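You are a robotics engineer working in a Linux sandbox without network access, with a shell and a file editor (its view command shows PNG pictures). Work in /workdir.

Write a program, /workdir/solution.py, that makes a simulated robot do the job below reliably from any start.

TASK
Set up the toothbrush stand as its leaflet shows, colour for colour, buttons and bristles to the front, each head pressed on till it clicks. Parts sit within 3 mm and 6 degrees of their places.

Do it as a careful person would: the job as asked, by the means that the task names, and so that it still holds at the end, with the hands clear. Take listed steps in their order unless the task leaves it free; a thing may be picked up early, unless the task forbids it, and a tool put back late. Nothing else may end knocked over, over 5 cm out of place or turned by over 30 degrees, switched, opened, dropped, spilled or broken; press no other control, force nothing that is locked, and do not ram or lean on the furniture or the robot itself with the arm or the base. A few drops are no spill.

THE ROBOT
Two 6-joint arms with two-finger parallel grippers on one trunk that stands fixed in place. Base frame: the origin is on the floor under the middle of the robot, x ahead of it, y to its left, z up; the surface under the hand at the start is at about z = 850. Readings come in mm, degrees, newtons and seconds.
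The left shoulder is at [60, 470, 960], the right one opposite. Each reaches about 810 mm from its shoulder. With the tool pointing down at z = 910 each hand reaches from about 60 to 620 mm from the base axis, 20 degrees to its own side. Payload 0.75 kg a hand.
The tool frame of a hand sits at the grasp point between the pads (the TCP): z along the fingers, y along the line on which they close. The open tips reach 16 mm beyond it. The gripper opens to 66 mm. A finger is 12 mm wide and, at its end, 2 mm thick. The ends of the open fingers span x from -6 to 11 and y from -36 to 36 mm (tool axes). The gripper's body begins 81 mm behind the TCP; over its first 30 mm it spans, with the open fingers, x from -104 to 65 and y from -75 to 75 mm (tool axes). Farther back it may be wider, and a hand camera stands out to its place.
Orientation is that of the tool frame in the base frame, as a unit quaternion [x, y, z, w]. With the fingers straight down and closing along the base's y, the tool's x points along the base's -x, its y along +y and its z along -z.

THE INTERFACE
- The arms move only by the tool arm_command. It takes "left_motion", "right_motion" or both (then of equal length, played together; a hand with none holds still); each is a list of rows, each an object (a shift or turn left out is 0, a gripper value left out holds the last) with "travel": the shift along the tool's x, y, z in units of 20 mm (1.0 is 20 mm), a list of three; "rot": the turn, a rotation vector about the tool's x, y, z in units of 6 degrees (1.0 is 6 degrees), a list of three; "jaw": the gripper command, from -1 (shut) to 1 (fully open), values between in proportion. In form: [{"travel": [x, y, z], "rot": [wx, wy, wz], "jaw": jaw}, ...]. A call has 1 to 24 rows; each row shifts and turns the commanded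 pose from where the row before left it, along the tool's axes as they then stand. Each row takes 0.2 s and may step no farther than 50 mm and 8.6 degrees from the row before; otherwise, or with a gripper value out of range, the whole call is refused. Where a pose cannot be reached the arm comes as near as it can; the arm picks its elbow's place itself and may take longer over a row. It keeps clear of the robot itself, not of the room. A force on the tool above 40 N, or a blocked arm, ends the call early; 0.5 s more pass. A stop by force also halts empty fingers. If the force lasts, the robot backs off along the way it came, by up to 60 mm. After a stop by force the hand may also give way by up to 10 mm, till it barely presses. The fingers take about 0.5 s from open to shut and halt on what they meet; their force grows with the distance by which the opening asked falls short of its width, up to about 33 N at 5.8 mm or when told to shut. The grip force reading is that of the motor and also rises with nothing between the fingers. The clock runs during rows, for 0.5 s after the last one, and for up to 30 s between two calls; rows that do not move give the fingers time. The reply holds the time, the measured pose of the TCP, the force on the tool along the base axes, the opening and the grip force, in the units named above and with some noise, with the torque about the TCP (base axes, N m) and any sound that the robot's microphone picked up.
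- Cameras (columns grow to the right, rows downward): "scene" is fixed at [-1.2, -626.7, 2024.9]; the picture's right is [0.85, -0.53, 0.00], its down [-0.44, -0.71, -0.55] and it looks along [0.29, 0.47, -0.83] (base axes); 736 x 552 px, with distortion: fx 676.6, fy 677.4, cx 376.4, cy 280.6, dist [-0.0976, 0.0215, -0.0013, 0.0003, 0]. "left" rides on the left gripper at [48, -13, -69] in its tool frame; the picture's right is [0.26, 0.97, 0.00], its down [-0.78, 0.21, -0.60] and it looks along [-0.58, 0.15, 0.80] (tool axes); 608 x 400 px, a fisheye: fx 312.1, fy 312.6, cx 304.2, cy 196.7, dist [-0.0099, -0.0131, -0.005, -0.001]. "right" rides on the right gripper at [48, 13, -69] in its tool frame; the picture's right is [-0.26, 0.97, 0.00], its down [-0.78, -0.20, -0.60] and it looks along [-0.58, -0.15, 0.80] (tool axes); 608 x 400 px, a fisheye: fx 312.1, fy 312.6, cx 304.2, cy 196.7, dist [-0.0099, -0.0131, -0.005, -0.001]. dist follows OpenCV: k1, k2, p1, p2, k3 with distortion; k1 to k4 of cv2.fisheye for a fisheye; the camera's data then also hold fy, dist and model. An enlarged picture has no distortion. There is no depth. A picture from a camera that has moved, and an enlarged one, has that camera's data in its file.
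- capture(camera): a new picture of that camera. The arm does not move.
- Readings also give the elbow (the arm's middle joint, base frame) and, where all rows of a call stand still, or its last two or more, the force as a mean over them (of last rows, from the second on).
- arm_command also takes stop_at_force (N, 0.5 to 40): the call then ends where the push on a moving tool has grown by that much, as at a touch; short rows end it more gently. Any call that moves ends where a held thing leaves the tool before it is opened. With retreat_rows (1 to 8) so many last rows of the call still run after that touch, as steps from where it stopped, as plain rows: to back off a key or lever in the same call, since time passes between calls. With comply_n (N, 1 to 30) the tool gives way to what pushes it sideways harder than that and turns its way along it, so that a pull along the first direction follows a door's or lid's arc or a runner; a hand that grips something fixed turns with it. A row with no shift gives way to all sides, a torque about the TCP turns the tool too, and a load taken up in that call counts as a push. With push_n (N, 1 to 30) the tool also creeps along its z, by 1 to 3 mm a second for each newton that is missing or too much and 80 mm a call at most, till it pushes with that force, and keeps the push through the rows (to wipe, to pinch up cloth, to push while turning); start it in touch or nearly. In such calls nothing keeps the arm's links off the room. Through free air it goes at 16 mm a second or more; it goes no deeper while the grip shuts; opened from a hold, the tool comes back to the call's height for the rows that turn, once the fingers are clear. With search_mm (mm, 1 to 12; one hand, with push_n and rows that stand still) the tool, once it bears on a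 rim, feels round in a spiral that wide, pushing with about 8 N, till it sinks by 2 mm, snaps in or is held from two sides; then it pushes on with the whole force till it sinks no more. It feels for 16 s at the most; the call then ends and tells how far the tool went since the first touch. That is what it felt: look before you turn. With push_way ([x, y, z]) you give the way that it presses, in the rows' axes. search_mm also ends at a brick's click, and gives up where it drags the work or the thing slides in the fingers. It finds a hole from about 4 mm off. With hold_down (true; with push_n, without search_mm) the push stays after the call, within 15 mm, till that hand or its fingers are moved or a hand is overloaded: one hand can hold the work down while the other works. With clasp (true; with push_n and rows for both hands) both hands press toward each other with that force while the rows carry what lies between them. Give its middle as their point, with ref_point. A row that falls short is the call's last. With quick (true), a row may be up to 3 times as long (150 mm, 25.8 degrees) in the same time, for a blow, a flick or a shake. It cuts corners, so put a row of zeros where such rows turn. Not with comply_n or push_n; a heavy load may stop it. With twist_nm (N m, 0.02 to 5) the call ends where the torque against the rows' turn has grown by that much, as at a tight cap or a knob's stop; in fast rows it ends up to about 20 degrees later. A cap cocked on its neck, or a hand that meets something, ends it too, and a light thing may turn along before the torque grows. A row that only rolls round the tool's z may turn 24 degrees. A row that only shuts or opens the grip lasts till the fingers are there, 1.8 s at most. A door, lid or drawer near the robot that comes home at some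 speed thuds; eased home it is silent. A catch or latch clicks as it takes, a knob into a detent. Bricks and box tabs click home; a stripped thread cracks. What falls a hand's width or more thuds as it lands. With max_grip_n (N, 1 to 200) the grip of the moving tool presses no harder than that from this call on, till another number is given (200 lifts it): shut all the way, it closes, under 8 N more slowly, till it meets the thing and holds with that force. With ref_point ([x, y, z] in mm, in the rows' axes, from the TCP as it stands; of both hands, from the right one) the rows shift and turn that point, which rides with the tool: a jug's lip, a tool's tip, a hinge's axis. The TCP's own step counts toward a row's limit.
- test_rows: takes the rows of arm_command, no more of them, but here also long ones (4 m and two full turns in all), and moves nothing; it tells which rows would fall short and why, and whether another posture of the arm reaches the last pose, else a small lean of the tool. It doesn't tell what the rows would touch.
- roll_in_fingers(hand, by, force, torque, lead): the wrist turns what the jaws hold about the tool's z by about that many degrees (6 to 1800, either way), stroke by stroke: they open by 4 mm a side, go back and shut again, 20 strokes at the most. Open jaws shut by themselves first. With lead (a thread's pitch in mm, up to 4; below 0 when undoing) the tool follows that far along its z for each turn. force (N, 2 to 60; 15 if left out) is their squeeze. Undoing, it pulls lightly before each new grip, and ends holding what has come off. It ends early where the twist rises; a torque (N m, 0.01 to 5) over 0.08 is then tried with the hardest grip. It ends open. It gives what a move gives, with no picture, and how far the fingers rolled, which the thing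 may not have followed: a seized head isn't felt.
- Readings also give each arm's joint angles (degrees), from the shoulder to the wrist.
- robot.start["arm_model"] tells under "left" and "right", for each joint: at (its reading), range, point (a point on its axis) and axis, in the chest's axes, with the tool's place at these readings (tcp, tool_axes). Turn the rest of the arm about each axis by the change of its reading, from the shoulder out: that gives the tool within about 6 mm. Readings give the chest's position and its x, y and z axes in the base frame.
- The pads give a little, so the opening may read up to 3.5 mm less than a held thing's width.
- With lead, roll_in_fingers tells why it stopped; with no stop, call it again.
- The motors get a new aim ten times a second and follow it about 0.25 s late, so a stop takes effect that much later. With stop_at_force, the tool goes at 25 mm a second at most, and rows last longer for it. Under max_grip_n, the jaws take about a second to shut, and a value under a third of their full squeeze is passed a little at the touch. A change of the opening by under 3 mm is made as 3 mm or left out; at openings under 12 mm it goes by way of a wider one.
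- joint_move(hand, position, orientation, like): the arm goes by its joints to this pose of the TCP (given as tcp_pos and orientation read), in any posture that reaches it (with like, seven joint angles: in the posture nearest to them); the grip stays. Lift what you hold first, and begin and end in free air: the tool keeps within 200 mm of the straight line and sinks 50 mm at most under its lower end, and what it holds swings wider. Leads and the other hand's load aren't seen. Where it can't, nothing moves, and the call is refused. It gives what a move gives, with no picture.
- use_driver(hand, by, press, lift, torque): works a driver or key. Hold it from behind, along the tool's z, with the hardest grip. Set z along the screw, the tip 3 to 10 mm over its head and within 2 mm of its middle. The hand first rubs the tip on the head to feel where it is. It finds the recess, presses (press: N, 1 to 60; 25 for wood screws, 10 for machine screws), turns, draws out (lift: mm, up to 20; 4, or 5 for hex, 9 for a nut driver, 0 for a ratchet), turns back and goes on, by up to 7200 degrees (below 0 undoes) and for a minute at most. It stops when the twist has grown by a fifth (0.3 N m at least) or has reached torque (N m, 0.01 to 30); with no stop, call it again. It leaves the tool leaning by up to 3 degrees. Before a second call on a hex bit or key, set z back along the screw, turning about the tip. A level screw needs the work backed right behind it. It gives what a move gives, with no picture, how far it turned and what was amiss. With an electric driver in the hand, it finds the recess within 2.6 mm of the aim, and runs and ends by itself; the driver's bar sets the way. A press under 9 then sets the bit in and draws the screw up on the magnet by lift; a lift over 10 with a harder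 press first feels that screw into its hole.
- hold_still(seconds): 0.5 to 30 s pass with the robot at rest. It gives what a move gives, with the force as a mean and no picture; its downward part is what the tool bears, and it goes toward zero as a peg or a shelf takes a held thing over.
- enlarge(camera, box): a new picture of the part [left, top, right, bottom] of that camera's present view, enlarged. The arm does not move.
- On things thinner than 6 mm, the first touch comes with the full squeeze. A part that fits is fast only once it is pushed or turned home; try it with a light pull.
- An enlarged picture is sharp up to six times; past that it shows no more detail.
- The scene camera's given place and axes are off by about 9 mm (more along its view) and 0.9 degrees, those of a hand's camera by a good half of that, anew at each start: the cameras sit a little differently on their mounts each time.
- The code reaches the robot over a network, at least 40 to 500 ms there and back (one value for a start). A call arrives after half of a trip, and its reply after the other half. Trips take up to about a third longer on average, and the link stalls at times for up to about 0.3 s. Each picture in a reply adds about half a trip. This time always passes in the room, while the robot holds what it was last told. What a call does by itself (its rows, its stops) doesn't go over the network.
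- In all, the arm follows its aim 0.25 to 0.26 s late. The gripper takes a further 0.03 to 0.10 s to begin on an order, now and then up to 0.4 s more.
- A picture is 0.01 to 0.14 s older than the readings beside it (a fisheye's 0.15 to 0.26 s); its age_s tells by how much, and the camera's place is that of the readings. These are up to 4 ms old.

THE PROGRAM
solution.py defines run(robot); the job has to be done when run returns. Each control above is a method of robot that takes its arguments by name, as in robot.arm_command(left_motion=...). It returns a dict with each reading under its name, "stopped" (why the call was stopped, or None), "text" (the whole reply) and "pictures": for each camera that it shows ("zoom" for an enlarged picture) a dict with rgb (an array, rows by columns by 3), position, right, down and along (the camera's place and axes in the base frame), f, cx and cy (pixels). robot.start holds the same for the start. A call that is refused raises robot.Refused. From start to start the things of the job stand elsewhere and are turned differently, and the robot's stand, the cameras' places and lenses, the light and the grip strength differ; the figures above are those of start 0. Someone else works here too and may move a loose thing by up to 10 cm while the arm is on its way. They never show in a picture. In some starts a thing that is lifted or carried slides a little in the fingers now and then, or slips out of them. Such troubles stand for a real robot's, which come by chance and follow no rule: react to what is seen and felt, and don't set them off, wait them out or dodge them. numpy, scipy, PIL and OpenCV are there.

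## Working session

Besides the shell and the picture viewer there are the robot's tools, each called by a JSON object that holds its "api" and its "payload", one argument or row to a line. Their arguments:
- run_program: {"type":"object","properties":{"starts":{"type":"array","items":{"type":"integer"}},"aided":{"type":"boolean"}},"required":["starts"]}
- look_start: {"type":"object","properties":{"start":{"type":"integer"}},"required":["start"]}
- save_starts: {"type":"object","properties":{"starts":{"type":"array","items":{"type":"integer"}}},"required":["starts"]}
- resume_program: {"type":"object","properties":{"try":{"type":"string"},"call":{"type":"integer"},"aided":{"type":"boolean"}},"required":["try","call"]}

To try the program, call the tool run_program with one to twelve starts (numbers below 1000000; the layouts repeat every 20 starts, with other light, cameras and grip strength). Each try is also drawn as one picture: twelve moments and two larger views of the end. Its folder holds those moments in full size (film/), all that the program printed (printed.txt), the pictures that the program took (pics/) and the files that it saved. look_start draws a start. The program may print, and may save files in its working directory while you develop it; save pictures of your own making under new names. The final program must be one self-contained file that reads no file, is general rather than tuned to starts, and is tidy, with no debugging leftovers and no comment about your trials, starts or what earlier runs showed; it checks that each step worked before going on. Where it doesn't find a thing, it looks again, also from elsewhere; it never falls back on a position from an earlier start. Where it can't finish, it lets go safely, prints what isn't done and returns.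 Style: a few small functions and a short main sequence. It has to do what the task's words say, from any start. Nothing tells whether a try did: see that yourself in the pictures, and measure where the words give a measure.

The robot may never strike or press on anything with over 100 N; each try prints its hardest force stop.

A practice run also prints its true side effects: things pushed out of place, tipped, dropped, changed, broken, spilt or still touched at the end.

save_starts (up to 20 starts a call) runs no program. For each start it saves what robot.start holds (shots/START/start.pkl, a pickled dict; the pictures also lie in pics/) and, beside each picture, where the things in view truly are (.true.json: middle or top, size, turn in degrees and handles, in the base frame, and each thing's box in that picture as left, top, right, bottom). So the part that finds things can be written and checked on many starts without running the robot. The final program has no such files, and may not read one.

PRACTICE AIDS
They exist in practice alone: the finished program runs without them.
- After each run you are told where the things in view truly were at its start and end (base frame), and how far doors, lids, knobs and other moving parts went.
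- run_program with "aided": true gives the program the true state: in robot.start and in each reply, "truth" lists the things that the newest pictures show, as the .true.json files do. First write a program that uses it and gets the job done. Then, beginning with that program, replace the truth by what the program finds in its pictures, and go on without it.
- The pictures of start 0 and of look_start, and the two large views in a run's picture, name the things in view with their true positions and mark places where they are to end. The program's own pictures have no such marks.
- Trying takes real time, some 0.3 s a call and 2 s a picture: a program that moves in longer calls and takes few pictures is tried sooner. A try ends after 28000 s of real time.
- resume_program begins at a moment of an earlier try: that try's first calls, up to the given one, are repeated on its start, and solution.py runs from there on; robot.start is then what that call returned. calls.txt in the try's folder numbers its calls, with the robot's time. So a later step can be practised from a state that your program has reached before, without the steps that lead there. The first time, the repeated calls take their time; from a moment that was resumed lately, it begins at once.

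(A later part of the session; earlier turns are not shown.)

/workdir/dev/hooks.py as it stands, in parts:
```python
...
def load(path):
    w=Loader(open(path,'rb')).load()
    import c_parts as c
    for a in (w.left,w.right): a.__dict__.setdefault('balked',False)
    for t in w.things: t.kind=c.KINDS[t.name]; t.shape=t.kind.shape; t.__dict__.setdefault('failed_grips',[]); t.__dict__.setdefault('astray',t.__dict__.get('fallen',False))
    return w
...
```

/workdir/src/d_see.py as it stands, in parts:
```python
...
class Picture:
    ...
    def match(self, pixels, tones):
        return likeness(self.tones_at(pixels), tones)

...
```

```bash
cd /workdir; awk -F'[][]' '$2>=1525 && $2<=1801' runs/054_start177/log.txt | grep -E "plan|held|down|lower|AGAIN|HARD|END|LOST|rel" | cut -c1-330 | head -70
```

```text
[1530] plan floss right 0.5 (((0, 0, 38, 50, 7.0, 0), (1, 0, 38, 50, 7.0, 180)), 180)
[1543] held [-1.1 -1.8 -0.4  0.1  2.8 -4.7]
[1558] lower [ 4.3  0.6 13.1  8. ] [2.7 0.9 9.4 8. ] [0.5 0.3 4.8 7. ]
[1560] rel [ 0.3 -0.2 15.8  0.1 -1.3  0.5]
[1566] lower [ 0.2 -0.3  1.8  6. ] [ 0.9 -0.4  0.5  8. ] [ 0.9 -0.1 -0.   9. ] [ 1.2  0.  -0.1 12. ] [ 1.9  0.3 -0.4 14. ] [ 2.3  0.5 -0.5 17. ]
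[1566] down [ 1.9 -1.4 10.9 -0.  -2.5  0. ] [ 0.4 -0.4 10.1]
[1568] rel [ 1.3 -1.  11.2  0.  -2.4 -0. ]
[1568] AGAIN
[1582] lower [3.  0.8 9.8 6. ] [ 2.1 -1.7  7.5  7. ]
[1584] rel [-0.2 -3.3 19.5 -0.8  0.1 -0.2]
[1596] lower [2.  0.7 6.  8. ] [1.5 0.8 2.9 7. ] [-0.2  0.3  0.7  8. ] [ 0.8  0.7  0.6 10. ] [ 1.5  1.1  0.6 13. ] [ 2.3  1.4  0.3 15. ]
[1596] down [ 2.7 -0.8 11.7 -0.9 -1.1  0. ] [-1.3 -1.8 10. ]
[1598] rel [ 2.1 -0.8 11.7 -0.8 -0.6  0.1]
[1598] AGAIN
[1606] lower [ 3.2  0.3 11.   7. ] [0.5 0.5 7.4 7. ]
[1608] rel [ 0.2 -0.3 18.2 -0.1  0.7  0.4]
[1615] lower [0.7 0.4 3.7 4. ] [0.4 0.3 2.1 5. ] [0.1 0.7 0.1 5. ] [0.9 1.1 0.  8. ] [ 1.3  1.3 -0.  11. ] [ 2.1  1.6 -0.  14. ] [ 2.7  1.8 -0.2 16. ]
[1615] down [ 3.2 -0.8 11.2 -0.3 -0.8  0.4] [1.6 1.8 9.5]
[1617] rel [ 2.7 -0.7 11.6 -0.2 -0.5 -0.4]
[1617] AGAIN
[1631] lower [ 4.9  0.7 13.1  7. ] [3.9 0.9 9.2 7. ] [ 1.4 -0.4  5.2  7. ]
[1633] rel [-0.  -1.3 16.1 -0.   1.1  0.3]
[1644] lower [0.5 0.6 2.5 7. ] [0.9 1.  0.6 7. ] [ 1.6  1.3  0.4 10. ] [ 2.1  1.8  0.4 12. ] [ 2.1  1.9  0.2 15. ] [ 2.3  2.   0.  17. ]
[1644] down [ 3.  -0.3 11.4 -0.3 -0.4 -0.2] [-0.6 -0.7 10.7]
[1646] rel [ 2.7 -0.4 11.6 -0.4 -0.  -0.1]
[1646] AGAIN
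[1656] lower [ 3.7  0.1 14.1  3. ] [ 2.9  0.1 12.4  4. ] [ 2.9  0.4 11.3  6. ] [1.2 0.5 7.2 5. ]
[1658] rel [ 1.7 -0.9 17.8 -1.2 -1.5 -0.2]
[1669] lower [ 0.6 -0.4  3.5  5. ] [ 0.2 -0.7  1.9  5. ] [ 1.1 -0.7  0.2  6. ] [ 1.6 -0.6  0.4  9. ] [ 1.9 -0.3  0.2 12. ] [ 2.3 -0.1  0.1 14. ]
[1669] down [ 1.4 -1.8 11.5 -1.4 -2.6 -0.5] [0.6 0.2 8. ]
[1671] rel [ 1.2 -1.7 11.4 -1.7 -2.5 -0.7]
[1671] AGAIN
[1680] lower [ 3.7  0.2 13.9  5. ] [ 3.5  0.2 12.3  7. ] [1.1 0.6 8.9 7. ]
[1682] rel [ 1.8 -0.9 19.1 -0.2 -0.2 -0.3]
[1696] lower [ 0.3 -1.1  3.3  5. ] [1.7 0.2 2.4 7. ] [0.3 0.6 0.1 7. ] [ 0.9  0.3 -1.4  8. ] [ 1.8  1.1 -1.3 10. ] [ 1.9  1.3 -1.4 13. ]
[1696] down [ 2.3 -0.5 10.  -0.5 -0.9 -0.5] [ 0.2 -1.   7.3]
[1698] rel [ 1.9 -0.7 10.2 -0.7 -0.6 -0.6]
[1698] AGAIN
[1699] LOST the floss doesn't go in
[1704] held [ 3.2 -2.8  1.7 -0.4 -1.7 -4.7]
[1718] lower [-0.8 -0.1 -2.2  6. ] [-0.3 -0.3 -3.3  7. ] [-0.1 -0.1 -4.7  7. ] [-0.  -0.4 -5.4  7. ] [ 0.4 -0.4 -7.8  7. ] [ 0.2 -0.5 -9.3  6. ] [  0.7  -0.6 -10.1   7. ] [  0.6  -0.6 -11.6   7. ] [  0.5  -0.4 -12.    8. ] [  1.1  -0.2 -12.1  10. ]
[1718] down [ 0.2 -1.1 -0.7 -0.1 -0.1 -0.1] [-1.8  0.4  5. ]
[1727] plan floss right 0.7 (((0, 0, 38, 55, 7.0, 270), (1, 0, 38, 55, 7.0, 90)), 180)
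[1742] held [-0.  -0.3  0.9  1.8  0.2  0.2]
[1758] lower [ 2.3 -1.1 14.   2. ] [ 2.9 -1.3 13.8  4. ] [ 1.4 -1.4 11.7  5. ] [ 1.4 -1.5  9.8  7. ] [1.1 0.9 5.5 7. ]
[1760] rel [ 0.8  1.7 16.7  0.3 -0.3 -0.1]
[1774] lower [ 1.  -1.   3.1  6. ] [-1.7  0.3  0.6  6. ] [-1.4  0.1  0.6  8. ] [-0.4  0.6 -4.3  6. ]
[1776] lower [ 0.2  0.4 -7.4  6. ] [  0.6   0.3 -11.3   6. ]
[1776] down [ 0.7  0.2  0.1  0.1 -0.2 -0.1] [-1.3 -1.9  3.5]
[1778] rel [ 1.   2.5 -0.3  2.9 -1.3  1.1]
[1778] lower
[1785] rel [ 0.8  0.6 -0.3  0.4  0.   1. ]
[1785] END floss True False [ 0.8  0.6 -0.3  0.4  0.   1. ]
```

```bash
cd /workdir; cat > tmp/tr1.py <<'E'
import pickle,sys,numpy as np
f=open(f'/workdir/runs/{sys.argv[1]}/log.pkl','rb'); n=0; a,b=int(sys.argv[2]),int(sys.argv[3]); word=sys.argv[4]; B=None
while True:
    try: name,kw,d=pickle.load(f)
    except EOFError: break
    n+=1
    if name in('capture','enlarge'):
        for t in d.get('truth') or []:
            if 'base' in t['name']: B=t
        for t in d.get('truth') or []:
            if a<=n<=b and word in t['name']:
                y=np.radians(B['turn']); R=np.array([[np.cos(y),np.sin(y),0],[-np.sin(y),np.cos(y),0],[0,0,1]])
                print(n,kw.get('camera'),(R@(np.array(t['middle'])-[*B['middle'][:2],0])).round(1),round(t['turn']-B['turn'],1),t.get('size'))
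E
python - <<'E'
import pickle
f=open('/workdir/runs/054_start177/log.pkl','rb')
for i in range(1560): name,kw,d=pickle.load(f)
print(name,d['truth'][:2])
E
```

```text
enlarge [{'name': 'toothbrush stand base', 'centre': [350.0, -13.0, 869.0], 'size': [240.0, 120.0, 38.0], 'yaw': -92.0, 'tilt': 0, 'foot_top_z': [850.0, 888.0]}, {'name': 'brush holder bar', 'centre': [378.0, -14.0, 881.0], 'size': [190.0, 44.0, 18.0], 'yaw': -92.0, 'tilt': 0, 'foot_top_z': [872.0, 890.0]}]
```

```bash
cd /workdir; sed -i "s/'middle'/'centre'/g; s/'turn'/'yaw'/g; s/t.get('size')/t.get('tilt')/" tmp/tr1.py; python tmp/tr1.py 054_start177 1555 1790 floss | awk 'NR%2==1'; echo; python tmp/tr1.py 054_start133 800 1438 "pink" | awk 'NR%4==1' | head -30;  awk -F'[][]' '$2>=790 && $2<=885' runs/054_start133/log.txt | grep -vE "track|follow" | cut -c1-200
```

```text
1559 right [ 76.2 -33.4 913. ] 185.0 3
1567 right [ 75.2 -32.4 908. ] 184.0 2
1571 right [ 71.  -27.5 934. ] 184.0 0
1583 right [ 75.1 -29.4 916. ] 184.0 1
1597 right [ 73.2 -32.5 908. ] 185.0 1
1602 right [ 68.  -26.6 933. ] 185.0 0
1607 right [ 74.2 -32.4 915. ] 184.0 1
1616 right [ 72.2 -32.5 908. ] 184.0 0
1621 right [ 69.  -28.6 930. ] 185.0 0
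1632 right [ 74.1 -31.4 913. ] 185.0 2
1645 right [ 72.2 -32.5 908. ] 184.0 0
1650 right [ 68.  -26.6 932. ] 184.0 0
1657 right [ 74.2 -33.4 914. ] 185.0 2
1670 right [ 75.2 -32.4 908. ] 184.0 2
1675 right [ 71.  -26.5 933. ] 184.0 2
1681 right [ 77.2 -32.3 918. ] 184.0 4
1697 right [ 76.2 -32.4 909. ] 184.0 3
1704 right [ 72.  -28.5 935. ] 185.0 4
1727 right [370.7 187.1 879. ] 158.0 0
1735 right [370.7 187.1 879. ] 158.0 0
1749 right [ 67.  -28.7 934. ] 180.0 3
1759 right [ 74.2 -33.4 913. ] 180.0 1
1777 right [ 74.1 -31.4 896. ] 180.0 1
1783 right [ 73.1 -31.5 896. ] 180.0 0
1785 left [ 73.1 -31.5 896. ] 180.0 0

800 left [ 65.8  29.4 954. ] 3.0 0
809 left [ 65.9  30.4 955. ] 3.0 1
830 left [ 65.8  29.4 954. ] 3.0 0
834 left [ 65.8  29.4 954. ] 3.0 0
860 right [ 64.8  29.5 955. ] 3.0 0
877 left [ 65.8  29.4 954. ] 5.0 0
881 left [ 65.8  29.4 954. ] 5.0 0
887 left [ 65.8  29.4 954. ] 5.0 0
897 right [ 65.8  29.4 954. ] 5.0 0
909 right [ 65.8  29.4 954. ] 5.0 0
917 right [ 65.8  29.4 954. ] 5.0 0
927 right [ 65.8  29.4 954. ] 5.0 0
949 right [ 65.8  29.4 954. ] 5.0 0
973 right [ 65.8  29.4 954. ] 5.0 0
987 right [ 65.8  29.4 954. ] 5.0 0
1008 right [ 65.8  29.4 954. ] 5.0 0
1028 right [ 65.8  29.4 954. ] 5.0 0
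1041 left [ 65.8  29.4 954. ] 5.0 0
1062 right [ 65.8  29.4 954. ] 5.0 0
1073 left [ 65.8  29.4 954. ] 5.0 0
1086 left [ 65.8  29.4 954. ] 5.0 0
1124 left [ 65.6  27.4 955. ] 5.0 1
1155 right [ 65.6  27.4 955. ] 5.0 1
1169 right [ 65.6  27.4 955. ] 5.0 1
1179 right [ 65.6  27.4 955. ] 5.0 1
1202 left [ 65.6  27.4 955. ] 5.0 1
1230 right [ 65.8  29.4 954. ] 5.0 0
1248 right [ 65.8  29.4 954. ] 5.0 0
1267 right [ 65.8  29.4 954. ] 5.0 0
1289 right [ 65.8  29.4 954. ] 5.0 0
[790]   go [ 425.   54. 1143.] miss [ 2.   0.5 -0.3] dq [ 0.19  0.03  0.11 -0.11 -0.31  0.26] F [ 1. -1.  1.] w 36.3 
[791]   spy head [395, -81, 1103] y-90 t1 d66
[791] view 200 r pinkH .94/.60/s.2/z1 tube .99/.67/s1.0/z1 cup .92/.82/s1.0/z1 head .86/.28/s.7/z2 head .95/.92/s.3/z1 flos 1.00/.91/s1.0/z0 cove .93/.68/s1.0/z0 cove .97/.57/s.7/z0 cove 1.00/.72/s1.0
[792] view 201 l pinkH .90/.65/s.3/z1 cup .83/.88/s1.0/z2 head .71/.87/s.2/z1 head .79/.93/s.8/z1 cove .99/.67/s1.0/z0 greeR .96/.81/s.8/z0
[793] view 202 r cup .99/.76/s.7/z0 head .76/.23/s.9/z1
[794] view 203 l 
[794] rel [ 5.1 -6.6 47.6  0.1 -0.2 -0.1]
[794] tufts right 0.8 1.0 -29.37 -4.85
[794] turn head 0.0 43.0 30.0
[795]   go [ 397.  -76. 1080.] miss [-1.2  0.5  0.6] dq [ 0.03 -0.33  0.31  0.36 -0.33 -0.13] F [0. 1. 2.] w 13.3 
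[798] lower [-4.6  0.4 12.1  8. ] [-2.7  0.4  9.1  9. ] [-0.6  0.3  4.8  9. ]
[799]   spy head [401, -77, 1079] y-89 t0 d25
[799] view 204 r pinkH .86/.55/s.3/z1 cup .99/.87/s1.0/z1 head .95/.45/s.2/z1 cove .94/.77/s.5/z1 greeR .94/.63/s.9/z1
[800] view 205 l pinkH .83/.58/s.3/z3 head .97/.88/s.1/z2 head .81/.89/s.8/z2 greeR .82/.80/s.9/z2
[800] rel [ 0.6 -0.4 24.6 -0.5 -0.2  0.3]
[803] lower [-0.5 -0.1  1.4  7. ] [-0.2 -0.1 -0.3  8. ] [-0.1 -0.4 -4.4  6. ]
[805] lower [ 0.4 -0.6 -6.   8. ] [ 1.  -1.5 -9.   9. ]
[805] down [-0.   1.8 11.  -0.1 -0.2  0.4] [0.8 3.2 6. ]
[806]   spy head [403, -76, 1066] y-89 t0 d13
[806] view 206 r pinkH .90/.42/s.2/z1 cup .98/.88/s.8/z1 head .97/.36/s.3/z2 cove .98/.84/s.7/z1 greeR .97/.65/s.8/z2
[807] view 207 l pinkH .85/.64/s.2/z1 head 1.00/.86/s.1/z1 head .80/.88/s.7/z3 greeR .84/.78/s.9/z1
[807] rel [-0.4  0.1 10.9  0.6 -0.3  0.3]
[808] view 208 r cup .99/.86/s.7/z0 head .83/.25/s.9/z1 greeR .93/.25/s.0/z0
[809] view 209 l head .97/.58/s.0/z0 head .91/.74/s.2/z2
[809] rel [-0.4  0.3 10.8  1.  -0.3 -1.9]
[809] tufts right 0.81 0.99 -27.06 -1.74
[813] lower [  0.4  -0.2 -13.    8. ] [  0.8  -1.2 -13.9  11. ] [  0.8  -1.7 -14.2  14. ] [  1.8  -2.1 -14.7  17. ]
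[814] press 5 [ 0.7  1.1  4.1  1.5  0.2 -3.7] [-0.6  1.1 13.9] 13.2
[815] !! arm_command None heard: snap
[815] press 10 [-0.6 -0.6 -0.4  0.9  0.4 -3.7] [ 0.4  2.3 15.3] 13.2
[817]   go [ 398.  -72. 1044.] miss [-0.2  0.1  0.1] dq [ 0.04  0.08 -0.15 -0.03  0.18 -0.04] F [ 1.  2. -0.] w 13.2 contact
[820]   go [ 370.  -64. 1085.] miss [ 1.1 -0.3 -5.7] dq [-0.24  0.29  0.47  0.35 -0.27 -0.11] F [-1. -2. -3.] w 28.2 
[821]   spy head [401, -76, 1055] y-89 t0 d11
[821] view 210 r pinkH .91/.79/s.3/z2 tube .98/.69/s.8/z1 cup .98/.84/s.6/z1 head .79/.74/s1.0/z2 head .81/.86/s.6/z2 flos 1.00/.86/s1.0/z0 cove .88/.69/s1.0/z0 cove 1.00/.69/s.7/z0 cove 1.00/.77/s1.0
[822] view 211 r cup 1.00/.88/s.1/z0 head .70/.65/s.9/z0
[823] view 212 l head .92/.95/s.7/z6 head .87/.77/s.4/z2
[823] rel [-0.2  0.4 -0.6 -2.4  1.  -1. ]
[823] tufts right 0.98 1.0 -26.06 -4.53
[823] END head True True [-0.   0.4 -0.6 -2.3  0.8 -5.3]
[823] TRUE head at [ 65.6  27.4 205. ] yaw -4 tilt 0 | est [ 65.9  29.5 204.5] yaw -5.0 age 0
[823] MARK head cpu 76
[827]   go [ 281.   69. 1102.] miss [ 1.9 -0.6 -1.1] dq [ 0.09  0.46 -0.31  0.29  0.29 -0.37] F [ 1. -2.  2.] w 36.3 
[829]   go [ 273.  -92. 1103.] miss [1.7 0.6 3.3] dq [-0.27  0.03 -0.57  0.29  0.04 -0.22] F [0. 2. 1.] w 28.2 
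[830] view 213 l whitH .89/.96/s.4/z1 blacH .95/.84/s.4/z1 pinkH .99/.68/s.5/z1 head .98/.91/s.2/z0 head .61/.79/s1.0/z1 head .42/.85/s.8/z0 cove 1.00/.67/s1.0/z1 blueR .84/.43/s.7/z0 yellR .84/.63/s.
[831] view 214 r whitH .83/.95/s.5/z0 blacH 1.00/.87/s.5/z1 pinkH .89/.90/s.5/z1 cup .95/.88/s1.0/z1 head .55/.97/s.4/z1 head .83/.98/s.3/z0 head .54/.88/s.9/z1 cove 1.00/.72/s1.0/z0 blueR .90/.48/s.8
[832] view 215 l bar .00/.50/s.0/z0 blacH .82/.53/s.2/z2 pinkH .78/.92/s.5/z2 head .98/.76/s.1/z0 head .57/.48/s.0/z0 cove .89/.80/s1.0/z3 yellR .68/.42/s.3/z2 greeR .98/.76/s.7/z0
[832] turn pink handle 0.0 17.0 -6.0
[833] view 216 r pinkH .78/.96/s.5/z2 greeR 1.00/.62/s.5/z0
[833] turn pink handle 0.0 16.0 -5.0
[834] view 217 l head .99/.93/s.1/z0
[834] tufts left 0.05 1.0 -41.12 0.09
[835] view 218 r head .55/.91/s.2/z3
[835] tufts right 0.35 1.0 15.43 -0.45
[835] yaws pink handle [ 0.4 -6.2]
[839]   go [ 256.  495. 1190.] miss [-2.5 -2.5  2. ] dq [-0.62 -0.78  0.15 -0.03 -0.14 -0.49] F [-0. -1. -1.] w 36.3 
[846]   go [ 430. -111.  961.] miss [-0.1  0.   3.5] dq [-0.01 -0.27 -0.17  0.08  0.22 -0.43] F [-6. -3.  1.] w 42.2 
[847] view 219 r base .96/.80/s.2/z1 bar .90/.56/s.2/z0 whitH .95/.85/s.2/z0 blacH .99/.79/s.3/z1 pinkH .95/.86/s.7/z2 head .85/.82/s.7/z3 head .73/.90/s.8/z2 head .77/.91/s.9/z2 blueR 1.00/.58/s.2/z0
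[848]   go [418. -94. 950.] miss [0.1 1.5 3.9] dq [ 0.07 -0.1  -0.33  0.45  0.24 -0.6 ] F [0. 0. 1.] w 42.2 
[849]   go [418. -94. 950.] miss [0.  1.  1.4] dq [ 0.05  0.19 -0.39  0.31  0.35 -0.04] F [-0.  0.  2.] w 42.2 
[850] view 220 r base .97/.80/s.2/z2 bar .91/.40/s.2/z1 whitH .97/.85/s.1/z0 blacH .99/.74/s.2/z0 pinkH .94/.79/s.7/z1 head .97/.93/s.2/z1 head .88/.92/s.6/z1 head .84/.90/s.9/z2 blueR 1.00/.41/s.1/z0
[851]   go [406. -78. 940.] miss [-1.5 -0.5 -0.1] dq [ 0.02 -0.21  0.46  0.07 -0.04 -0.41] F [-1. -1.  0.] w 42.2 
[852]   go [406. -78. 941.] miss [-1.3 -0.5 -0.5] dq [-0.02  0.    0.29  0.2   0.19 -0.02] F [-5. -3.  1.] w 42.2 
[853]   go [406. -78. 941.] miss [ 0.4 -0.1  1.5] dq [-0.01 -0.12 -0.17 -0.11  0.07  0.09] F [-4. -1. -1.] w 42.2 
[854]   go [406. -78. 941.] miss [0.2 0.  0.7] dq [ 0.01 -0.07 -0.09 -0.11 -0.01  0.17] F [1. 2. 2.] w 42.2 
[855] grip 26.7 27.8
[859]   go [ 268.  -77. 1007.] miss [ 4.3  1.6 -1.1] dq [ 0.54  0.7  -1.32 -0.32  0.79  1.04] F [-1.  8. -1.] w 36.3 
[860] view 221 r blacH .88/.73/s.0/z1 pinkH .94/.65/s.5/z1 head .28/.69/s.0/z0 head .94/.93/s.3/z1 head .92/.88/s.6/z2 yellR .95/.26/s.2/z1 greeR .97/.52/s.4/z2
[861] view 222 l pinkH .88/.95/s.3/z1 head .77/.94/s.1/z1 greeR 1.00/.77/s.9/z1
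[861] rel [-0.   1.1 -0.5  0.2  0.1 -2.8]
[861] turn pink handle 0.0 5.0 2.0
[861] turn pink handle 0.0 15.0 -3.0
[862]   go [406. -78. 941.] miss [ 0.6 -0.2  0. ] dq [-0.07 -0.27  0.48  0.16 -0.49 -0.11] F [-6. -3.  1.] w 26.7 contact
[863] view 223 r blacH .95/.78/s.0/z0 pinkH .93/.59/s.6/z1 head .94/.79/s.2/z0 head .92/.84/s.6/z1 yellR .96/.32/s.2/z1 greeR .98/.49/s.4/z2
[864] view 224 l pinkH .92/.95/s.3/z2 head .75/.92/s.1/z1 greeR .99/.77/s.9/z1
[864] rel [ 0.7  1.1 -0.9  0.2 -0.1  1.2]
[864] turn pink handle 0.0 4.0 0.0
[864] turn pink handle 0.0 17.0 -2.0
[864] lower
[865]   go [406. -78. 941.] miss [-0.2 -0.1 -0. ] dq [ 0.03 -0.01 -0.09 -0.19  0.06  0.01] F [-2. -1. -0.] w 26.7 contact
[868]   go [ 434. -114.  962.] miss [ 1.1 -1.   0.9] dq [-0.19  0.11 -0.25  0.15  0.29  0.01] F [-7. -2.  1.] w 41.7 
[870]   go [ 279.   69. 1104.] miss [ 0.3 -1.4 -2.5] dq [-0.09  0.57 -0.31  0.06  0.35 -0.03] F [ 0. -3.  1.] w 36.3 
[876]   go [ 273.  -90. 1102.] miss [1.6 1.3 2. ] dq [-0.18  0.07 -0.2  -0.26 -0.43  0.22] F [1. 1. 1.] w 41.7 
[877] view 225 l whitH .88/.95/s.4/z1 blacH .94/.84/s.5/z1 pinkH .98/.73/s.5/z1 head .99/.91/s.2/z1 head .63/.82/s1.0/z1 head .53/.81/s1.0/z1 cove 1.00/.67/s1.0/z1 blueR .80/.35/s.7/z0 yellR .86/.60/s
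[878] view 226 r whitH .91/.95/s.5/z0 blacH .99/.88/s.5/z0 pinkH .93/.89/s.4/z1 cup .94/.90/s1.0/z1 head .66/.89/s.8/z0 head .87/.98/s.2/z0 head .61/.90/s1.0/z1 cove .98/.73/s1.0/z0 blueR .88/.48/s.7/
[879] view 227 l whitH .80/.97/s.4/z2 blacH .97/.45/s.0/z2 head 1.00/.83/s.1/z1 blueR .96/.50/s.7/z2
[879] turn white handle 0.0 17.0 -9.0
[880] view 228 r whitH .83/.97/s.5/z1 blacH .92/.70/s.1/z2 head .99/.82/s.1/z1 head .99/.50/s.0/z0 blueR .99/.52/s.7/z0 yellR .84/.42/s.3/z2
[880] turn white handle 4.0 18.0 -6.0
[881] view 229 l head .49/.69/s.8/z3
[881] tufts left 0.92 1.0 -16.23 -0.34
[882] view 230 r head .73/.97/s.1/z0
[882] tufts right 0.01 1.0 41.78 0.13
[882] yaws white handle [-1.  -2.1]
[883]   go [ 280.   68. 1103.] miss [ 0.3 -0.7 -1.1] dq [-0.04  0.35 -0.31 -0.07  0.37 -0.06] F [-0. -1. -0.] w 36.3 
[884]   go [ 273.  -91. 1103.] miss [-0.6  0.3  2.1] dq [ 0.05 -0.27  0.06 -0.09 -0.31  0.19] F [-1. -1. -2.] w 41.7 
[885] view 231 l whitH .89/.95/s.4/z1 blacH .95/.88/s.5/z1 pinkH .96/.69/s.5/z1 head .99/.90/s.2/z0 head .63/.89/s1.0/z1 head .57/.81/s1.0/z1 cove 1.00/.69/s1.0/z0 blueR .84/.42/s.7/z1 yellR .80/.61/s
```

```bash
cd /workdir; grep -hE "END cover|TRUE cover" runs/054_*/log.txt runs/048_*/log.txt | cut -c1-130 | paste - - | sed 's/END cover//; s/TRUE cover//' | head -64; grep -n "^COVER" -A2 src/c_parts.py | head -8
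```

```text
[1187]  True False [-1.1 -0.9  0.2 -0.1  0.  -0.3]	[1187]  at [-65.6  26.1 233. ] yaw 0 tilt 0 | est [-66.2  25.1 233.7] yaw 0.4 age 0
[1309]  True False [-1.3  0.1  0.5 -0.   3.3 -0.3]	[1309]  at [ -0.6  25.  233. ] yaw -1 tilt 3 | est [ -1.4  24.2 234. ] yaw -1.4 age 0
[1376]  True False [ 1.3 -0.9  0.3  0.2 -3.6 -0.7]	[1376]  at [ 66.5  25.8 233. ] yaw 0 tilt 4 | est [ 64.9  24.9 233.8] yaw -0.4 age 0
[1247]  True False [ 1.6  1.1 -0.1 -0.  -6.5  0.7]	[1247]  at [-66.6  22.7 233. ] yaw 1 tilt 7 | est [-66.5  24.6 232.2] yaw 1.2 age 0
[1271]  True False [ 1.2  1.2  0.2  0.2 -0.2 -0. ]	[1271]  at [-67.4  24.8 233. ] yaw 1 tilt 0 | est [-66.1  25.6 232.8] yaw 0.3 age 0
[1337]  True False [ 0.9 -1.3  0.2 -1.7  0.7  0.6]	[1337]  at [ -1.2  25.1 233. ] yaw 0 tilt 1 | est [ -0.7  26.3 232.9] yaw -0.3 age 0
[1395]  True False [ 1.2 -1.3  0.2 -1.5  0.   0.6]	[1395]  at [ 62.9  24.7 233. ] yaw 1 tilt 1 | est [ 62.9  25.3 232.9] yaw 1.3 age 0
[936]  True False [-1.  -1.4  0.4 -4.2  0.2  0.1]	[936]  at [-64.6  25.3 233. ] yaw 0 tilt 4 | est [-65.3  25.2 233.5] yaw 0.3 age 0
[966]  True False [ 1.8 -1.1  0.  -0.5  0.3  0.3]	[966]  at [-67.7  25.9 233. ] yaw -1 tilt 0 | est [-67.2  25.9 233.4] yaw -0.2 age 0
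[1063]  True False [-1.1  1.2  0.3  1.3 -0.3  0.6]	[1063]  at [ -1.1  25.1 233. ] yaw 0 tilt 2 | est [ -1.5  25.6 233.6] yaw 0.4 age 0
[1125]  True False [ 1.3  1.   0.3 -0.2 -0.9 -0.2]	[1125]  at [ 63.4  24.9 233. ] yaw -1 tilt 1 | est [ 63.3  25.6 234. ] yaw -0.5 age 0
[975]  True False [ 1.1 -2.   0.5  0.1 -0.8  1.3]	[975]  at [-63.   25.6 233. ] yaw 1 tilt 2 | est [-63.7  25.7 233.7] yaw 0.8 age 0
[1041]  True False [-1.1  1.4  0.5  1.7 -0.   0.2]	[1041]  at [ -0.7  26.2 233. ] yaw 0 tilt 1 | est [ -2.   26.2 233.7] yaw -0.1 age 0
[1231]  True False [-0.2 -1.2  0.3 -0.4 -0.6  0.3]	[1231]  at [ 66.5  26.3 233. ] yaw 0 tilt 1 | est [ 65.4  26.3 233.5] yaw 0.2 age 0
[1211]  True False [ 1.3  1.4  0.2 -0.1 -2.9 -0.1]	[1211]  at [-66.9  24.4 233. ] yaw 0 tilt 3 | est [-67.5  25.9 233.6] yaw -1.0 age 0
[1285]  True False [-0.4 -1.2  0.2 -3.1  0.1  0. ]	[1285]  at [  0.3  25.1 233. ] yaw 1 tilt 3 | est [ -1.4  25.6 233.9] yaw 0.3 age 0
[1345]  True False [-1.2  0.7  0.1 -0.1  2.5 -0.1]	[1345]  at [ 65.4  25.6 233. ] yaw 0 tilt 3 | est [ 64.7  25.7 233.7] yaw -0.6 age 0
[1142]  True False [-1.5 -0.1  0.1  0.   6.8 -0.3]	[1142]  at [-64.9  24.7 233. ] yaw -2 tilt 7 | est [-65.7  23.6 233.9] yaw -1.3 age 0
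[1173]  True False [-1.5 -0.7  0.1 -2.3  3.3 -6. ]	[1173]  at [-63.9  24.8 233. ] yaw -14 tilt 0 | est [-66.2  24.3 233.9] yaw -7.7 age 0
[1204]  True False [-1.6 -0.1  0.6 -0.1  7.6  0.4]	[1204]  at [-64.9  24.7 233. ] yaw -2 tilt 7 | est [-66.   23.7 233.9] yaw -1.2 age 0
[1260]  True False [ 1.1  0.8  0.4  0.  -1.2  0.9]	[1260]  at [ -0.9  26.  233. ] yaw 0 tilt 1 | est [ -2.3  24.9 234.3] yaw 0.8 age 0
[1361]  True False [ 0.6 -1.1  0.1 -0.3 -0.6 -0.1]	[1361]  at [ 64.2  25.3 233. ] yaw 1 tilt 0 | est [ 62.5  25.4 233.7] yaw 0.8 age 0
[1328]  True False [-0.9 -1.5  0.3 -6.9 -0.6 -0.4]	[1328]  at [-64.8  24.9 233. ] yaw -1 tilt 7 | est [-66.   25.  233.4] yaw -0.3 age 0
[1356]  True False [-0.4 -1.3  0.2 -2.7 -1.3 -0.2]	[1356]  at [-64.6  25.9 233. ] yaw -1 tilt 3 | est [-66.   25.6 233.7] yaw -0.3 age 0
[1416]  True False [ 1.5  1.4  0.2  0.  -5.  -0.2]	[1416]  at [ -2.5  24.4 233. ] yaw 0 tilt 5 | est [ -3.2  25.3 233.8] yaw -0.0 age 0
[1447]  True False [ 1.3  0.7  0.3 -0.4 -3.9  0.1]	[1447]  at [ -1.4  25.3 233. ] yaw 0 tilt 4 | est [ -1.9  25.4 233.7] yaw 0.3 age 0
[1513]  True False [-0.1 -1.4  0.3 -4.9 -0.3  0.1]	[1513]  at [ 65.   25.3 233. ] yaw 0 tilt 5 | est [ 64.9  25.8 234.1] yaw 0.7 age 0
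[1546]  True False [ 0.7 -1.4  0.4 -3.4 -0.4 -0.4]	[1546]  at [ 64.   25.4 233. ] yaw 0 tilt 3 | est [ 63.9  25.9 233.9] yaw 0.2 age 0
[1170]  True False [ 1.2  1.4  0.3  0.1 -1.1  0.3]	[1170]  at [-67.9  25.6 233. ] yaw 0 tilt 1 | est [-68.4  25.4 233.7] yaw -0.2 age 0
[1245]  True False [-0.3 -1.1  0.5 -1.8 -0.1  0.8]	[1245]  at [ -0.9  25.  233. ] yaw 0 tilt 2 | est [ -1.7  25.6 233.7] yaw 0.9 age 0
[1378]  True False [ 0.6 -1.3  0.3 -2.5 -0.3 -0.8]	[1378]  at [ 64.2  24.3 233. ] yaw -1 tilt 3 | est [ 62.3  25.8 233.7] yaw -0.9 age 0
[910]  True False [-1.1  1.3  0.4  6.  -0.1  1.1]	[910]  at [-66.9  23.1 233. ] yaw 1 tilt 6 | est [-67.8  23.9 233.3] yaw 1.2 age 0
[935]  True False [-0.3  1.1  0.2  0.3  0.2 -0.1]	[935]  at [-65.9  24.  233. ] yaw 0 tilt 0 | est [-66.2  24.9 233.4] yaw -0.1 age 0
[986]  True False [-0.4  1.2  0.4  0.1 -0.2  1.2]	[986]  at [ -1.4  25.3 233. ] yaw 3 tilt 0 | est [ -1.2  25.7 233.8] yaw 2.7 age 0
[1043]  True False [ 1.4 -1.   0.3  0.3 -2.8 -0.8]	[1043]  at [ 65.   25.3 233. ] yaw 0 tilt 3 | est [ 64.9  25.1 233.9] yaw -0.9 age 0
[857]  True False [ 1.  -1.9  0.6  0.5 -2.6  1.7]	[857]  at [-63.2  25.2 233. ] yaw 1 tilt 3 | est [-64.3  25.5 233.9] yaw 2.2 age 0
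[904]  True False [ 1.6 -1.2  0.4 -1.6  0.2 -0.1]	[904]  at [ -2.1  25.1 233. ] yaw -1 tilt 1 | est [ -3.  26. 234.] yaw -0.9 age 0
[949]  True False [-0.7  1.4  0.4  1.6  0.2  0.4]	[949]  at [ 64.9  24.7 233. ] yaw 1 tilt 2 | est [ 64.   25.7 233.9] yaw 0.7 age 0
[1042]  True False [-1.3  1.   0.3 -0.1  2.9 -0.8]	[1042]  at [-63.4  26.3 233. ] yaw -1 tilt 3 | est [-64.4  24.7 234.1] yaw -1.1 age 0
[1108]  True False [-1.4  1.4  1.  -0.4  2.7  0.8]	[1108]  at [  1.6  25.4 233. ] yaw 1 tilt 3 | est [  0.8  25.2 234.1] yaw 1.3 age 0
[878]  True False [ 1.1  0.6  0.3  0.1 -1.9 -0.7]	[878]  at [-66.4  24.7 233. ] yaw 0 tilt 2 | est [-66.2  26.2 233.3] yaw 0.1 age 0
[928]  True False [ 0.8 -1.3  0.3 -2.6  0.2 -0.2]	[928]  at [ -1.2  25.1 233. ] yaw 1 tilt 2 | est [ -1.5  26.4 233.7] yaw 0.4 age 0
[980]  True False [ 1.3  2.2  0.1  0.1 -1.  -0.7]	[980]  at [ 61.9  25.7 233. ] yaw -1 tilt 1 | est [ 61.7  26.2 233.7] yaw -1.3 age 0
[1004]  True False [ 1.4 -1.7 -0.  -0.5 -3.9 -0.4]	[1004]  at [ 65.9  25.5 233. ] yaw -1 tilt 4 | est [ 65.6  25.7 233.5] yaw -0.8 age 0
[841]  True False [-1.5  1.1  0.3  0.4  0.3  0.8]	[841]  at [-66.5  25.8 233. ] yaw 1 tilt 0 | est [-68.1  26.6 233.6] yaw 0.7 age 0
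[891]  True False [ 1.4 -0.2  0.2 -0.  -4.8  0. ]	[891]  at [  0.6  25.  233. ] yaw 0 tilt 5 | est [ -1.1  26.  233.5] yaw -0.2 age 0
[916]  True False [ 1.4  0.5  0.2 -0.3 -4.7  0.1]	[916]  at [ -0.4  25.  233. ] yaw 0 tilt 5 | est [ -1.5  25.9 233.6] yaw -0.1 age 0
[938]  True False [ 1.2  0.9  0.2  0.1 -3.   0.2]	[938]  at [ -0.5  26.  233. ] yaw 0 tilt 3 | est [ -1.6  26.2 233.5] yaw 0.1 age 0
[989]  True False [-0.2 -1.3  0.3 -3.3 -0.   0. ]	[989]  at [ 65.6  26.1 233. ] yaw 1 tilt 3 | est [ 64.6  26.  233.6] yaw -0.0 age 0
[1027]  True False [-0.6 -1.1  0.3 -0.6  0.2 -0.2]	[1027]  at [-64.6  25.9 233. ] yaw 1 tilt 0 | est [-65.6  25.9 234.6] yaw -0.3 age 0
[1084]  True False [ 1.2  0.3  0.2 -0.1 -0.7 -0. ]	[1084]  at [ -0.3  26.2 233. ] yaw 0 tilt 0 | est [ -1.4  26.2 233.9] yaw -0.2 age 0
[1132]  True False [ 1.4 -0.3  0.1 -0.1 -3.9 -0.2]	[1132]  at [ 65.   25.3 233. ] yaw -1 tilt 4 | est [ 64.2  25.1 234. ] yaw -1.2 age 0
[748]  True False [ 1.3  1.1  0.2 -0.  -0.7  0.3]	[748]  at [-66.  26. 233.] yaw 0 tilt 1 | est [-66.7  26.4 233.3] yaw 0.1 age 0
[800]  True False [-0.  -1.5  0.7 -3.2 -0.4 -0.2]	[800]  at [  0.  26. 233.] yaw 0 tilt 3 | est [ -1.2  26.1 233.4] yaw -0.2 age 0
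[849]  True False [ 1.3  0.1  0.3  0.4 -2.6  0.1]	[849]  at [ 65.  25. 233.] yaw 0 tilt 3 | est [ 64.7  25.3 233.5] yaw 0.8 age 0
[954]  True False [-2.3 -1.4  0.5 -6.9 -0.4  0.3]	[954]  at [-62.6  25.6 233. ] yaw -1 tilt 7 | est [-64.   25.3 233.3] yaw -0.1 age 0
[980]  True False [ 2.  -1.2  0.2 -1.3 -0.3 -0. ]	[980]  at [-67.8  26.9 233. ] yaw -1 tilt 1 | est [-67.9  26.5 233.6] yaw -0.6 age 0
[1080]  True False [ 1.1  0.5  0.5 -0.1 -2.3  0.5]	[1080]  at [  0.1  24.2 233. ] yaw -2 tilt 3 | est [ -1.5  24.6 233.2] yaw -0.9 age 0
[1113]  True False [ 1.2 -1.4  0.3 -0.1 -0.7  0.3]	[1113]  at [-64.   25.7 233. ] yaw 1 tilt 0 | est [-64.7  26.  233.8] yaw 1.4 age 0
[1164]  True False [-0.  -1.1  0.5 -2.9 -0.1 -1.3]	[1164]  at [ -0.8  25.2 233. ] yaw -3 tilt 3 | est [ -1.4  25.6 233.1] yaw -2.1 age 0
[1218]  True False [-1.3 -0.2  0.2  0.   1.9 -0.3]	[1218]  at [ 64.4  24.5 233. ] yaw 0 tilt 2 | est [ 63.7  25.2 233.6] yaw -0.3 age 0
62:COVER = Shape(Solid(block(10.3, 10.3, 0, 23.7), "slate", creases=False))
63:COVER_END = np.mgrid[-7:8:2, -7:8:2, :1].reshape(3, -1).T
64:COVER_FLIPS = [[pose(R @ ry(half), COVER.middle) @ shift(*-COVER.middle) for half in (0, np.pi)]
65-               for R in (np.eye(3), ry(np.pi / 2), rz(np.pi / 2) @ ry(np.pi / 2))]
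66-CUP = Shape(Solid(lathe((24, 0), (28, 80), n=48), "orange", [lathe((21.3, 3), (25.2, 80), n=48)]))
```

```bash
cd /workdir; cat > tmp/ag.py <<'E'
import re,glob,sys,collections
S=collections.defaultdict(list)
for f in sorted(glob.glob('/workdir/runs/04[0-8]_*/log.txt')+glob.glob('/workdir/runs/05[1-9]_*/log.txt')):
    cur=None
    for l in open(f):
        m=re.match(r'\[(\d+)\] plan (.*?) (left|right)',l)
        if m: cur=[f.split('/')[-2],m[1],None,0]; S[m[2].split()[-1]].append(cur)
        elif cur and '] held' in l and cur[2] is None: cur[2]=[float(x) for x in l.split('[')[2].strip(']\n').split()]
        elif cur and 'AGAIN' in l: cur[3]+=1
for k,v in S.items():
    print(k,len(v),sorted(collections.Counter(c[3] for c in v).items()))
for k in ('floss','bar'):
    print(k,[(c[2][5],c[3]) for c in S[k] if c[2]])
print([(k,*c[:2],c[3]) for k,v in S.items() for c in v if c[3]>2])
E
python tmp/ag.py; awk -F'[][]' '$2>=85 && $2<=112' runs/054_start122/log.txt | grep -vE "track|view" | cut -c1-170; awk -F'[][]' '$2>=80 && $2<=104' runs/054_start150/log.txt | grep -vE "track|view" | cut -c1-170
```

```text
bar 69 [(0, 65), (1, 2), (2, 1), (14, 1)]
handle 165 [(0, 140), (1, 16), (2, 2), (3, 1), (7, 4), (8, 1), (14, 1)]
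ring 136 [(0, 136)]
head 146 [(0, 143), (1, 2), (2, 1)]
cover 144 [(0, 113), (1, 7), (2, 9), (3, 2), (7, 9), (8, 2), (12, 1), (14, 1)]
cup 35 [(0, 35)]
tube 35 [(0, 35)]
floss 36 [(0, 29), (1, 4), (2, 1), (3, 1), (6, 1)]
floss [(0.3, 0), (-0.9, 0), (-3.7, 0), (-0.7, 0), (-1.3, 1), (-0.7, 0), (-0.2, 0), (-2.0, 1), (0.2, 0), (-0.4, 0), (0.7, 0), (-2.6, 3), (-3.3, 2), (-0.3, 0), (0.4, 0), (-0.3, 0), (-1.3, 0), (0.5, 0), (0.4, 0), (-1.0, 0), (0.3, 0), (-0.1, 0), (0.2, 0), (-0.4, 0), (0.7, 0), (-0.3, 0), (-2.0, 1), (-0.5, 0), (0.2, 1), (-0.0, 0), (0.0, 0), (-0.7, 0), (0.1, 0), (-4.7, 6), (0.2, 0)]
bar [(0.7, 0), (0.1, 0), (-0.0, 0), (0.3, 0), (0.4, 0), (-1.1, 0), (0.6, 0), (0.4, 0), (0.1, 0), (0.5, 0), (-0.1, 0), (0.4, 0), (-0.1, 0), (-0.2, 0), (-0.1, 0), (0.1, 0), (-0.2, 0), (0.1, 0), (0.0, 0), (0.5, 0), (0.0, 0), (0.3, 0), (-0.6, 0), (0.1, 0), (-0.3, 0), (0.1, 0), (-0.1, 0), (0.6, 0), (0.3, 1), (0.6, 2), (0.2, 0), (0.1, 0), (-0.4, 14), (0.0, 0), (0.4, 0), (0.3, 0), (0.0, 0), (0.3, 0), (-0.0, 0), (0.1, 0), (-0.1, 0), (0.1, 0), (0.3, 0), (0.2, 0), (0.3, 0), (0.3, 0), (0.3, 0), (0.2, 0), (0.0, 0), (0.0, 0), (-0.3, 0), (0.0, 0), (-0.1, 0), (-0.0, 0), (0.1, 0), (0.4, 0), (0.1, 0), (0.3, 0), (0.4, 1), (0.3, 0), (0.1, 0), (0.1, 0)]
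[('bar', '046_start65', '267', 14), ('handle', '042_start23', '208', 7), ('handle', '043_start54', '383', 3), ('handle', '045_start67', '181', 7), ('handle', '046_start73', '360', 8), ('handle', '046_start79', '484', 7), ('handle', '046_start79', '899', 7), ('handle', '046_start79', '1334', 14), ('cover', '043_start49', '881', 7), ('cover', '043_start49', '1055', 7), ('cover', '043_start49', '1220', 7), ('cover', '043_start49', '1393', 7), ('cover', '043_start49', '1552', 7), ('cover', '043_start49', '1719', 8), ('cover', '043_start51', '748', 3), ('cover', '043_start52', '787', 3), ('cover', '043_start54', '971', 7), ('cover', '043_start54', '1149', 7), ('cover', '043_start54', '1319', 8), ('cover', '043_start54', '1508', 7), ('cover', '043_start54', '1670', 7), ('cover', '048_start108', '1111', 12), ('cover', '048_start117', '1085', 14), ('floss', '043_start52', '1240', 3), ('floss', '054_start177', '1530', 6)]
[86]   go [517.  42. 937.] miss [-0.4  0.4 -4.9] dq [-0.06  0.14  0.62  0.19 -0.51 -0.06] F [ 1. -0. -3.] w 39.1 
[88]   go [ 383.  170. 1065.] miss [ 2.  -0.6  2.3] dq [ 0.29  0.19 -0.64 -0.38  0.18  0.62] F [ 3. -2.  2.] w 39.1 
[89]   spy base [451, 92, 869] y-17 t0 d1
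[89] base [454.1  87.1 850. ] -17.464324731546917
[89] stroke left 0 25 20 20
[92]   go [517.  43. 936.] miss [0.5 0.3 5.3] dq [ 0.04 -0.32 -0.36 -0.01  0.37  0.14] F [-1.  2. -0.] w 39.1 
[94]   go [517.  43. 907.] miss [0.4 0.8 2.9] dq [ 0.04 -0.54  0.58  0.21 -0.44 -0.5 ] F [0. 0. 3.] w 39.1 
[95]   go [517.  43. 907.] miss [0.1 0.5 0.9] dq [ 0.03 -0.03 -0.13 -0.01  0.24  0.27] F [-5.  7. -2.] w 39.1 
[97]   go [517.  43. 891.] miss [0.4 0.3 0.9] dq [-0.01  0.17 -0.5   0.13  0.53  0.11] F [2. 0. 2.] w 39.1 
[98] grip 25.8
[99]   go [516.  42. 890.] miss [0.6 0.8 0.2] dq [ 0.06 -0.24  0.49  0.21 -0.49 -1.82] F [ 6. -8.  3.] w 28.2 contact
[99] drag 2 28.2 -0.3 [-0.2  1.  -0.1] [ 6.1 -8.2  3. ]
[100]   go [512.  37. 889.] miss [ 2.   3.5 -0.8] dq [ 0.35 -0.22  0.58  0.03 -0.38 -1.32] F [ 3. -4.  1.] w 33.7 contact
[100] drag 5 33.7 -1.3 [1.2 3.8 0.5] [ 2.8 -3.7  1. ]
[101]   go [498.  26. 888.] miss [ 7.2  8.7 -1.2] dq [ 1.06 -0.24  0.71 -0.12 -0.51 -1.51] F [-4.  5.  2.] w 40.1 contact
[101] drag 8 40.1 -1.7 [ 4.4 10.4 -0.2] [-3.6  5.   2.5]
[102]   go [506.  35. 887.] miss [ 0.2 -0.2  0.1] dq [ 0.06 -0.02  0.06 -0.26 -0.15 -0.61] F [ 3. -3.  2.] w 39.4 contact
[104] !! arm_command stopped in row 4 (left hand): the held thing left the tool; the commanded pose is now the measured one
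[104] STOPPED
[105] rest [ 0.5 -0.2  0.2]
[105]   go [506.  35. 937.] miss [  1.1  -0.9 -17. ] dq [-0.02  0.56  2.29 -0.09 -3.11  0.25] F [ 2. -2. -0.] w 39.1 
[107]   go [ 384.  171. 1065.] miss [ 1.3 -2.1  0.3] dq [-0.03  0.42 -0.57 -0.11  0.1   0.34] F [ 3. -2.  0.] w 39.1 
[108]   spy base [450, 94, 869] y-27 t0 d2
[108] base [453.3  89.  849.9] -27.1279439048743
[108] stroke left 0 25 20 20
[111]   go [506.  35. 935.] miss [ 0.8 -0.7  4. ] dq [ 0.03 -0.15 -0.39 -0.05  0.11  0.08] F [-0.  1. -1.] w 39.1 
[83]   go [552.  21. 939.] miss [ 0.4  0.4 -3. ] dq [ 0.06  0.17  0.23  0.03 -0.29  0.06] F [ 7. -8.  1.] w 53.6 
[84]   spy bar [371, 270, 864] y91 t0 d33
[85]   go [552.  21. 911.] miss [1.  0.  1.8] dq [ 0.07 -0.17  0.12  0.02 -0.34 -0.34] F [ 2. -0.  2.] w 53.6 
[86]   go [552.  21. 911.] miss [0.4 0.  1.5] dq [ 0.03 -0.27  0.34  0.06 -0.44 -0.04] F [-3.  2. -1.] w 53.6 
[87]   go [552.  21. 911.] miss [-0.2  0.2  0.2] dq [-0.04 -0.08  0.11  0.19  0.02  0.09] F [-5.  6. -1.] w 53.6 
[89]   go [552.  22. 895.] miss [-0.7  0.1  0.9] dq [-0.02 -0.11 -0.03 -0.1   0.28  0.08] F [ 1. -1.  2.] w 53.6 
[90] grip 39.4
[91]   go [541.  19. 894.] miss [ 3.9  3.8 -0.1] dq [ 0.52  0.11 -0.24 -0.25  0.17  0.11] F [15. -5.  3.] w 39.4 contact
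[91] drag 2 39.4 -0.7 [-1.2  5.2  1. ] [14.7 -5.1  2.8]
[92]   go [525.  16. 894.] miss [ 6.5  8.  -2.2] dq [ 0.9   0.11  0.1  -0.01  0.11 -0.29] F [14. -3.  3.] w 39.4 contact
[92] drag 5 39.4 -2.7 [-0.2 10.2  2.8] [14.  -3.2  2.9]
[93]   go [509.  12. 894.] miss [ 8.2 10.  -3.8] dq [ 1.17  0.34 -0.13 -0.26  0.46 -0.08] F [12. -2.  1.] w 39.4 contact
[93] drag 8 39.4 -4.4 [ 0.3 12.7  4.6] [12.3 -1.8  1.3]
[94]   go [494.   8. 894.] miss [ 9.6 11.2 -3.9] dq [ 1.33  0.32 -0.08 -0.24  0.47 -0.16] F [12. -1.  2.] w 39.4 contact
[94] drag 11 39.4 -4.4 [-0.1 14.4  4.9] [11.8 -0.7  1.8]
[95]   go [478.   5. 894.] miss [ 9.4 11.2 -4.3] dq [ 1.37  0.28  0.04 -0.47  0.41  0.14] F [11. -1.  1.] w 39.4 contact
[95] drag 14 39.4 -4.8 [ 0.3 14.3  5.2] [10.8 -1.4  1.3]
[96]   go [462.   1. 894.] miss [ 9.5 10.7 -4.1] dq [ 1.35  0.24  0.12 -0.32  0.29 -0.11] F [10.  1.  2.] w 38.6 contact
[96] drag 17 38.6 -4.5 [-0.1 14.   5.2] [9.5 1.4 2. ]
[97]   go [451.  -1. 894.] miss [11.  12.  -3.9] dq [ 1.55  0.23  0.05 -0.47  0.44  0.01] F [10.  1.  2.] w 37.7 contact
[97] drag 19 37.7 -4.3 [-0.8 15.8  5.4] [10.4  1.4  2. ]
[98] !! arm_command stopped in row 3 (left hand): the held thing left the tool; the commanded pose is now the measured one
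[98] STOPPED
[99] rest [0.4 0.1 0.4]
[99]   go [440.  -3. 894.] miss [-0.1  3.2  1. ] dq [ 0.19 -0.43  0.41 -0.3   0.32 -0.91] F [ 0.  1. -0.] w 0.0 contact
[99] drag 21 0.0 0.6 [ 0.8  2.8 -1.8] [ 0.1  1.3 -0.1]
[100]   go [440.  -0. 895.] miss [0.  0.1 0. ] dq [ 0.05  0.02 -0.09 -0.28  0.12  0.34] F [-1.  2. -0.] w 0.0 contact
[102]   go [441.  -0. 946.] miss [ 0.1 -0.7 -2.5] dq [ 0.    0.2   0.18  0.03 -0.47  0.13] F [-0. -0. -3.] w 6.1 
[104]   go [ 340.   69. 1067.] miss [ 0.4 -1.1  0.3] dq [ 0.05 -0.01  0.02 -0.19 -0.39 -0.1 ] F [ 3. -3.  1.] w 6.1 
```

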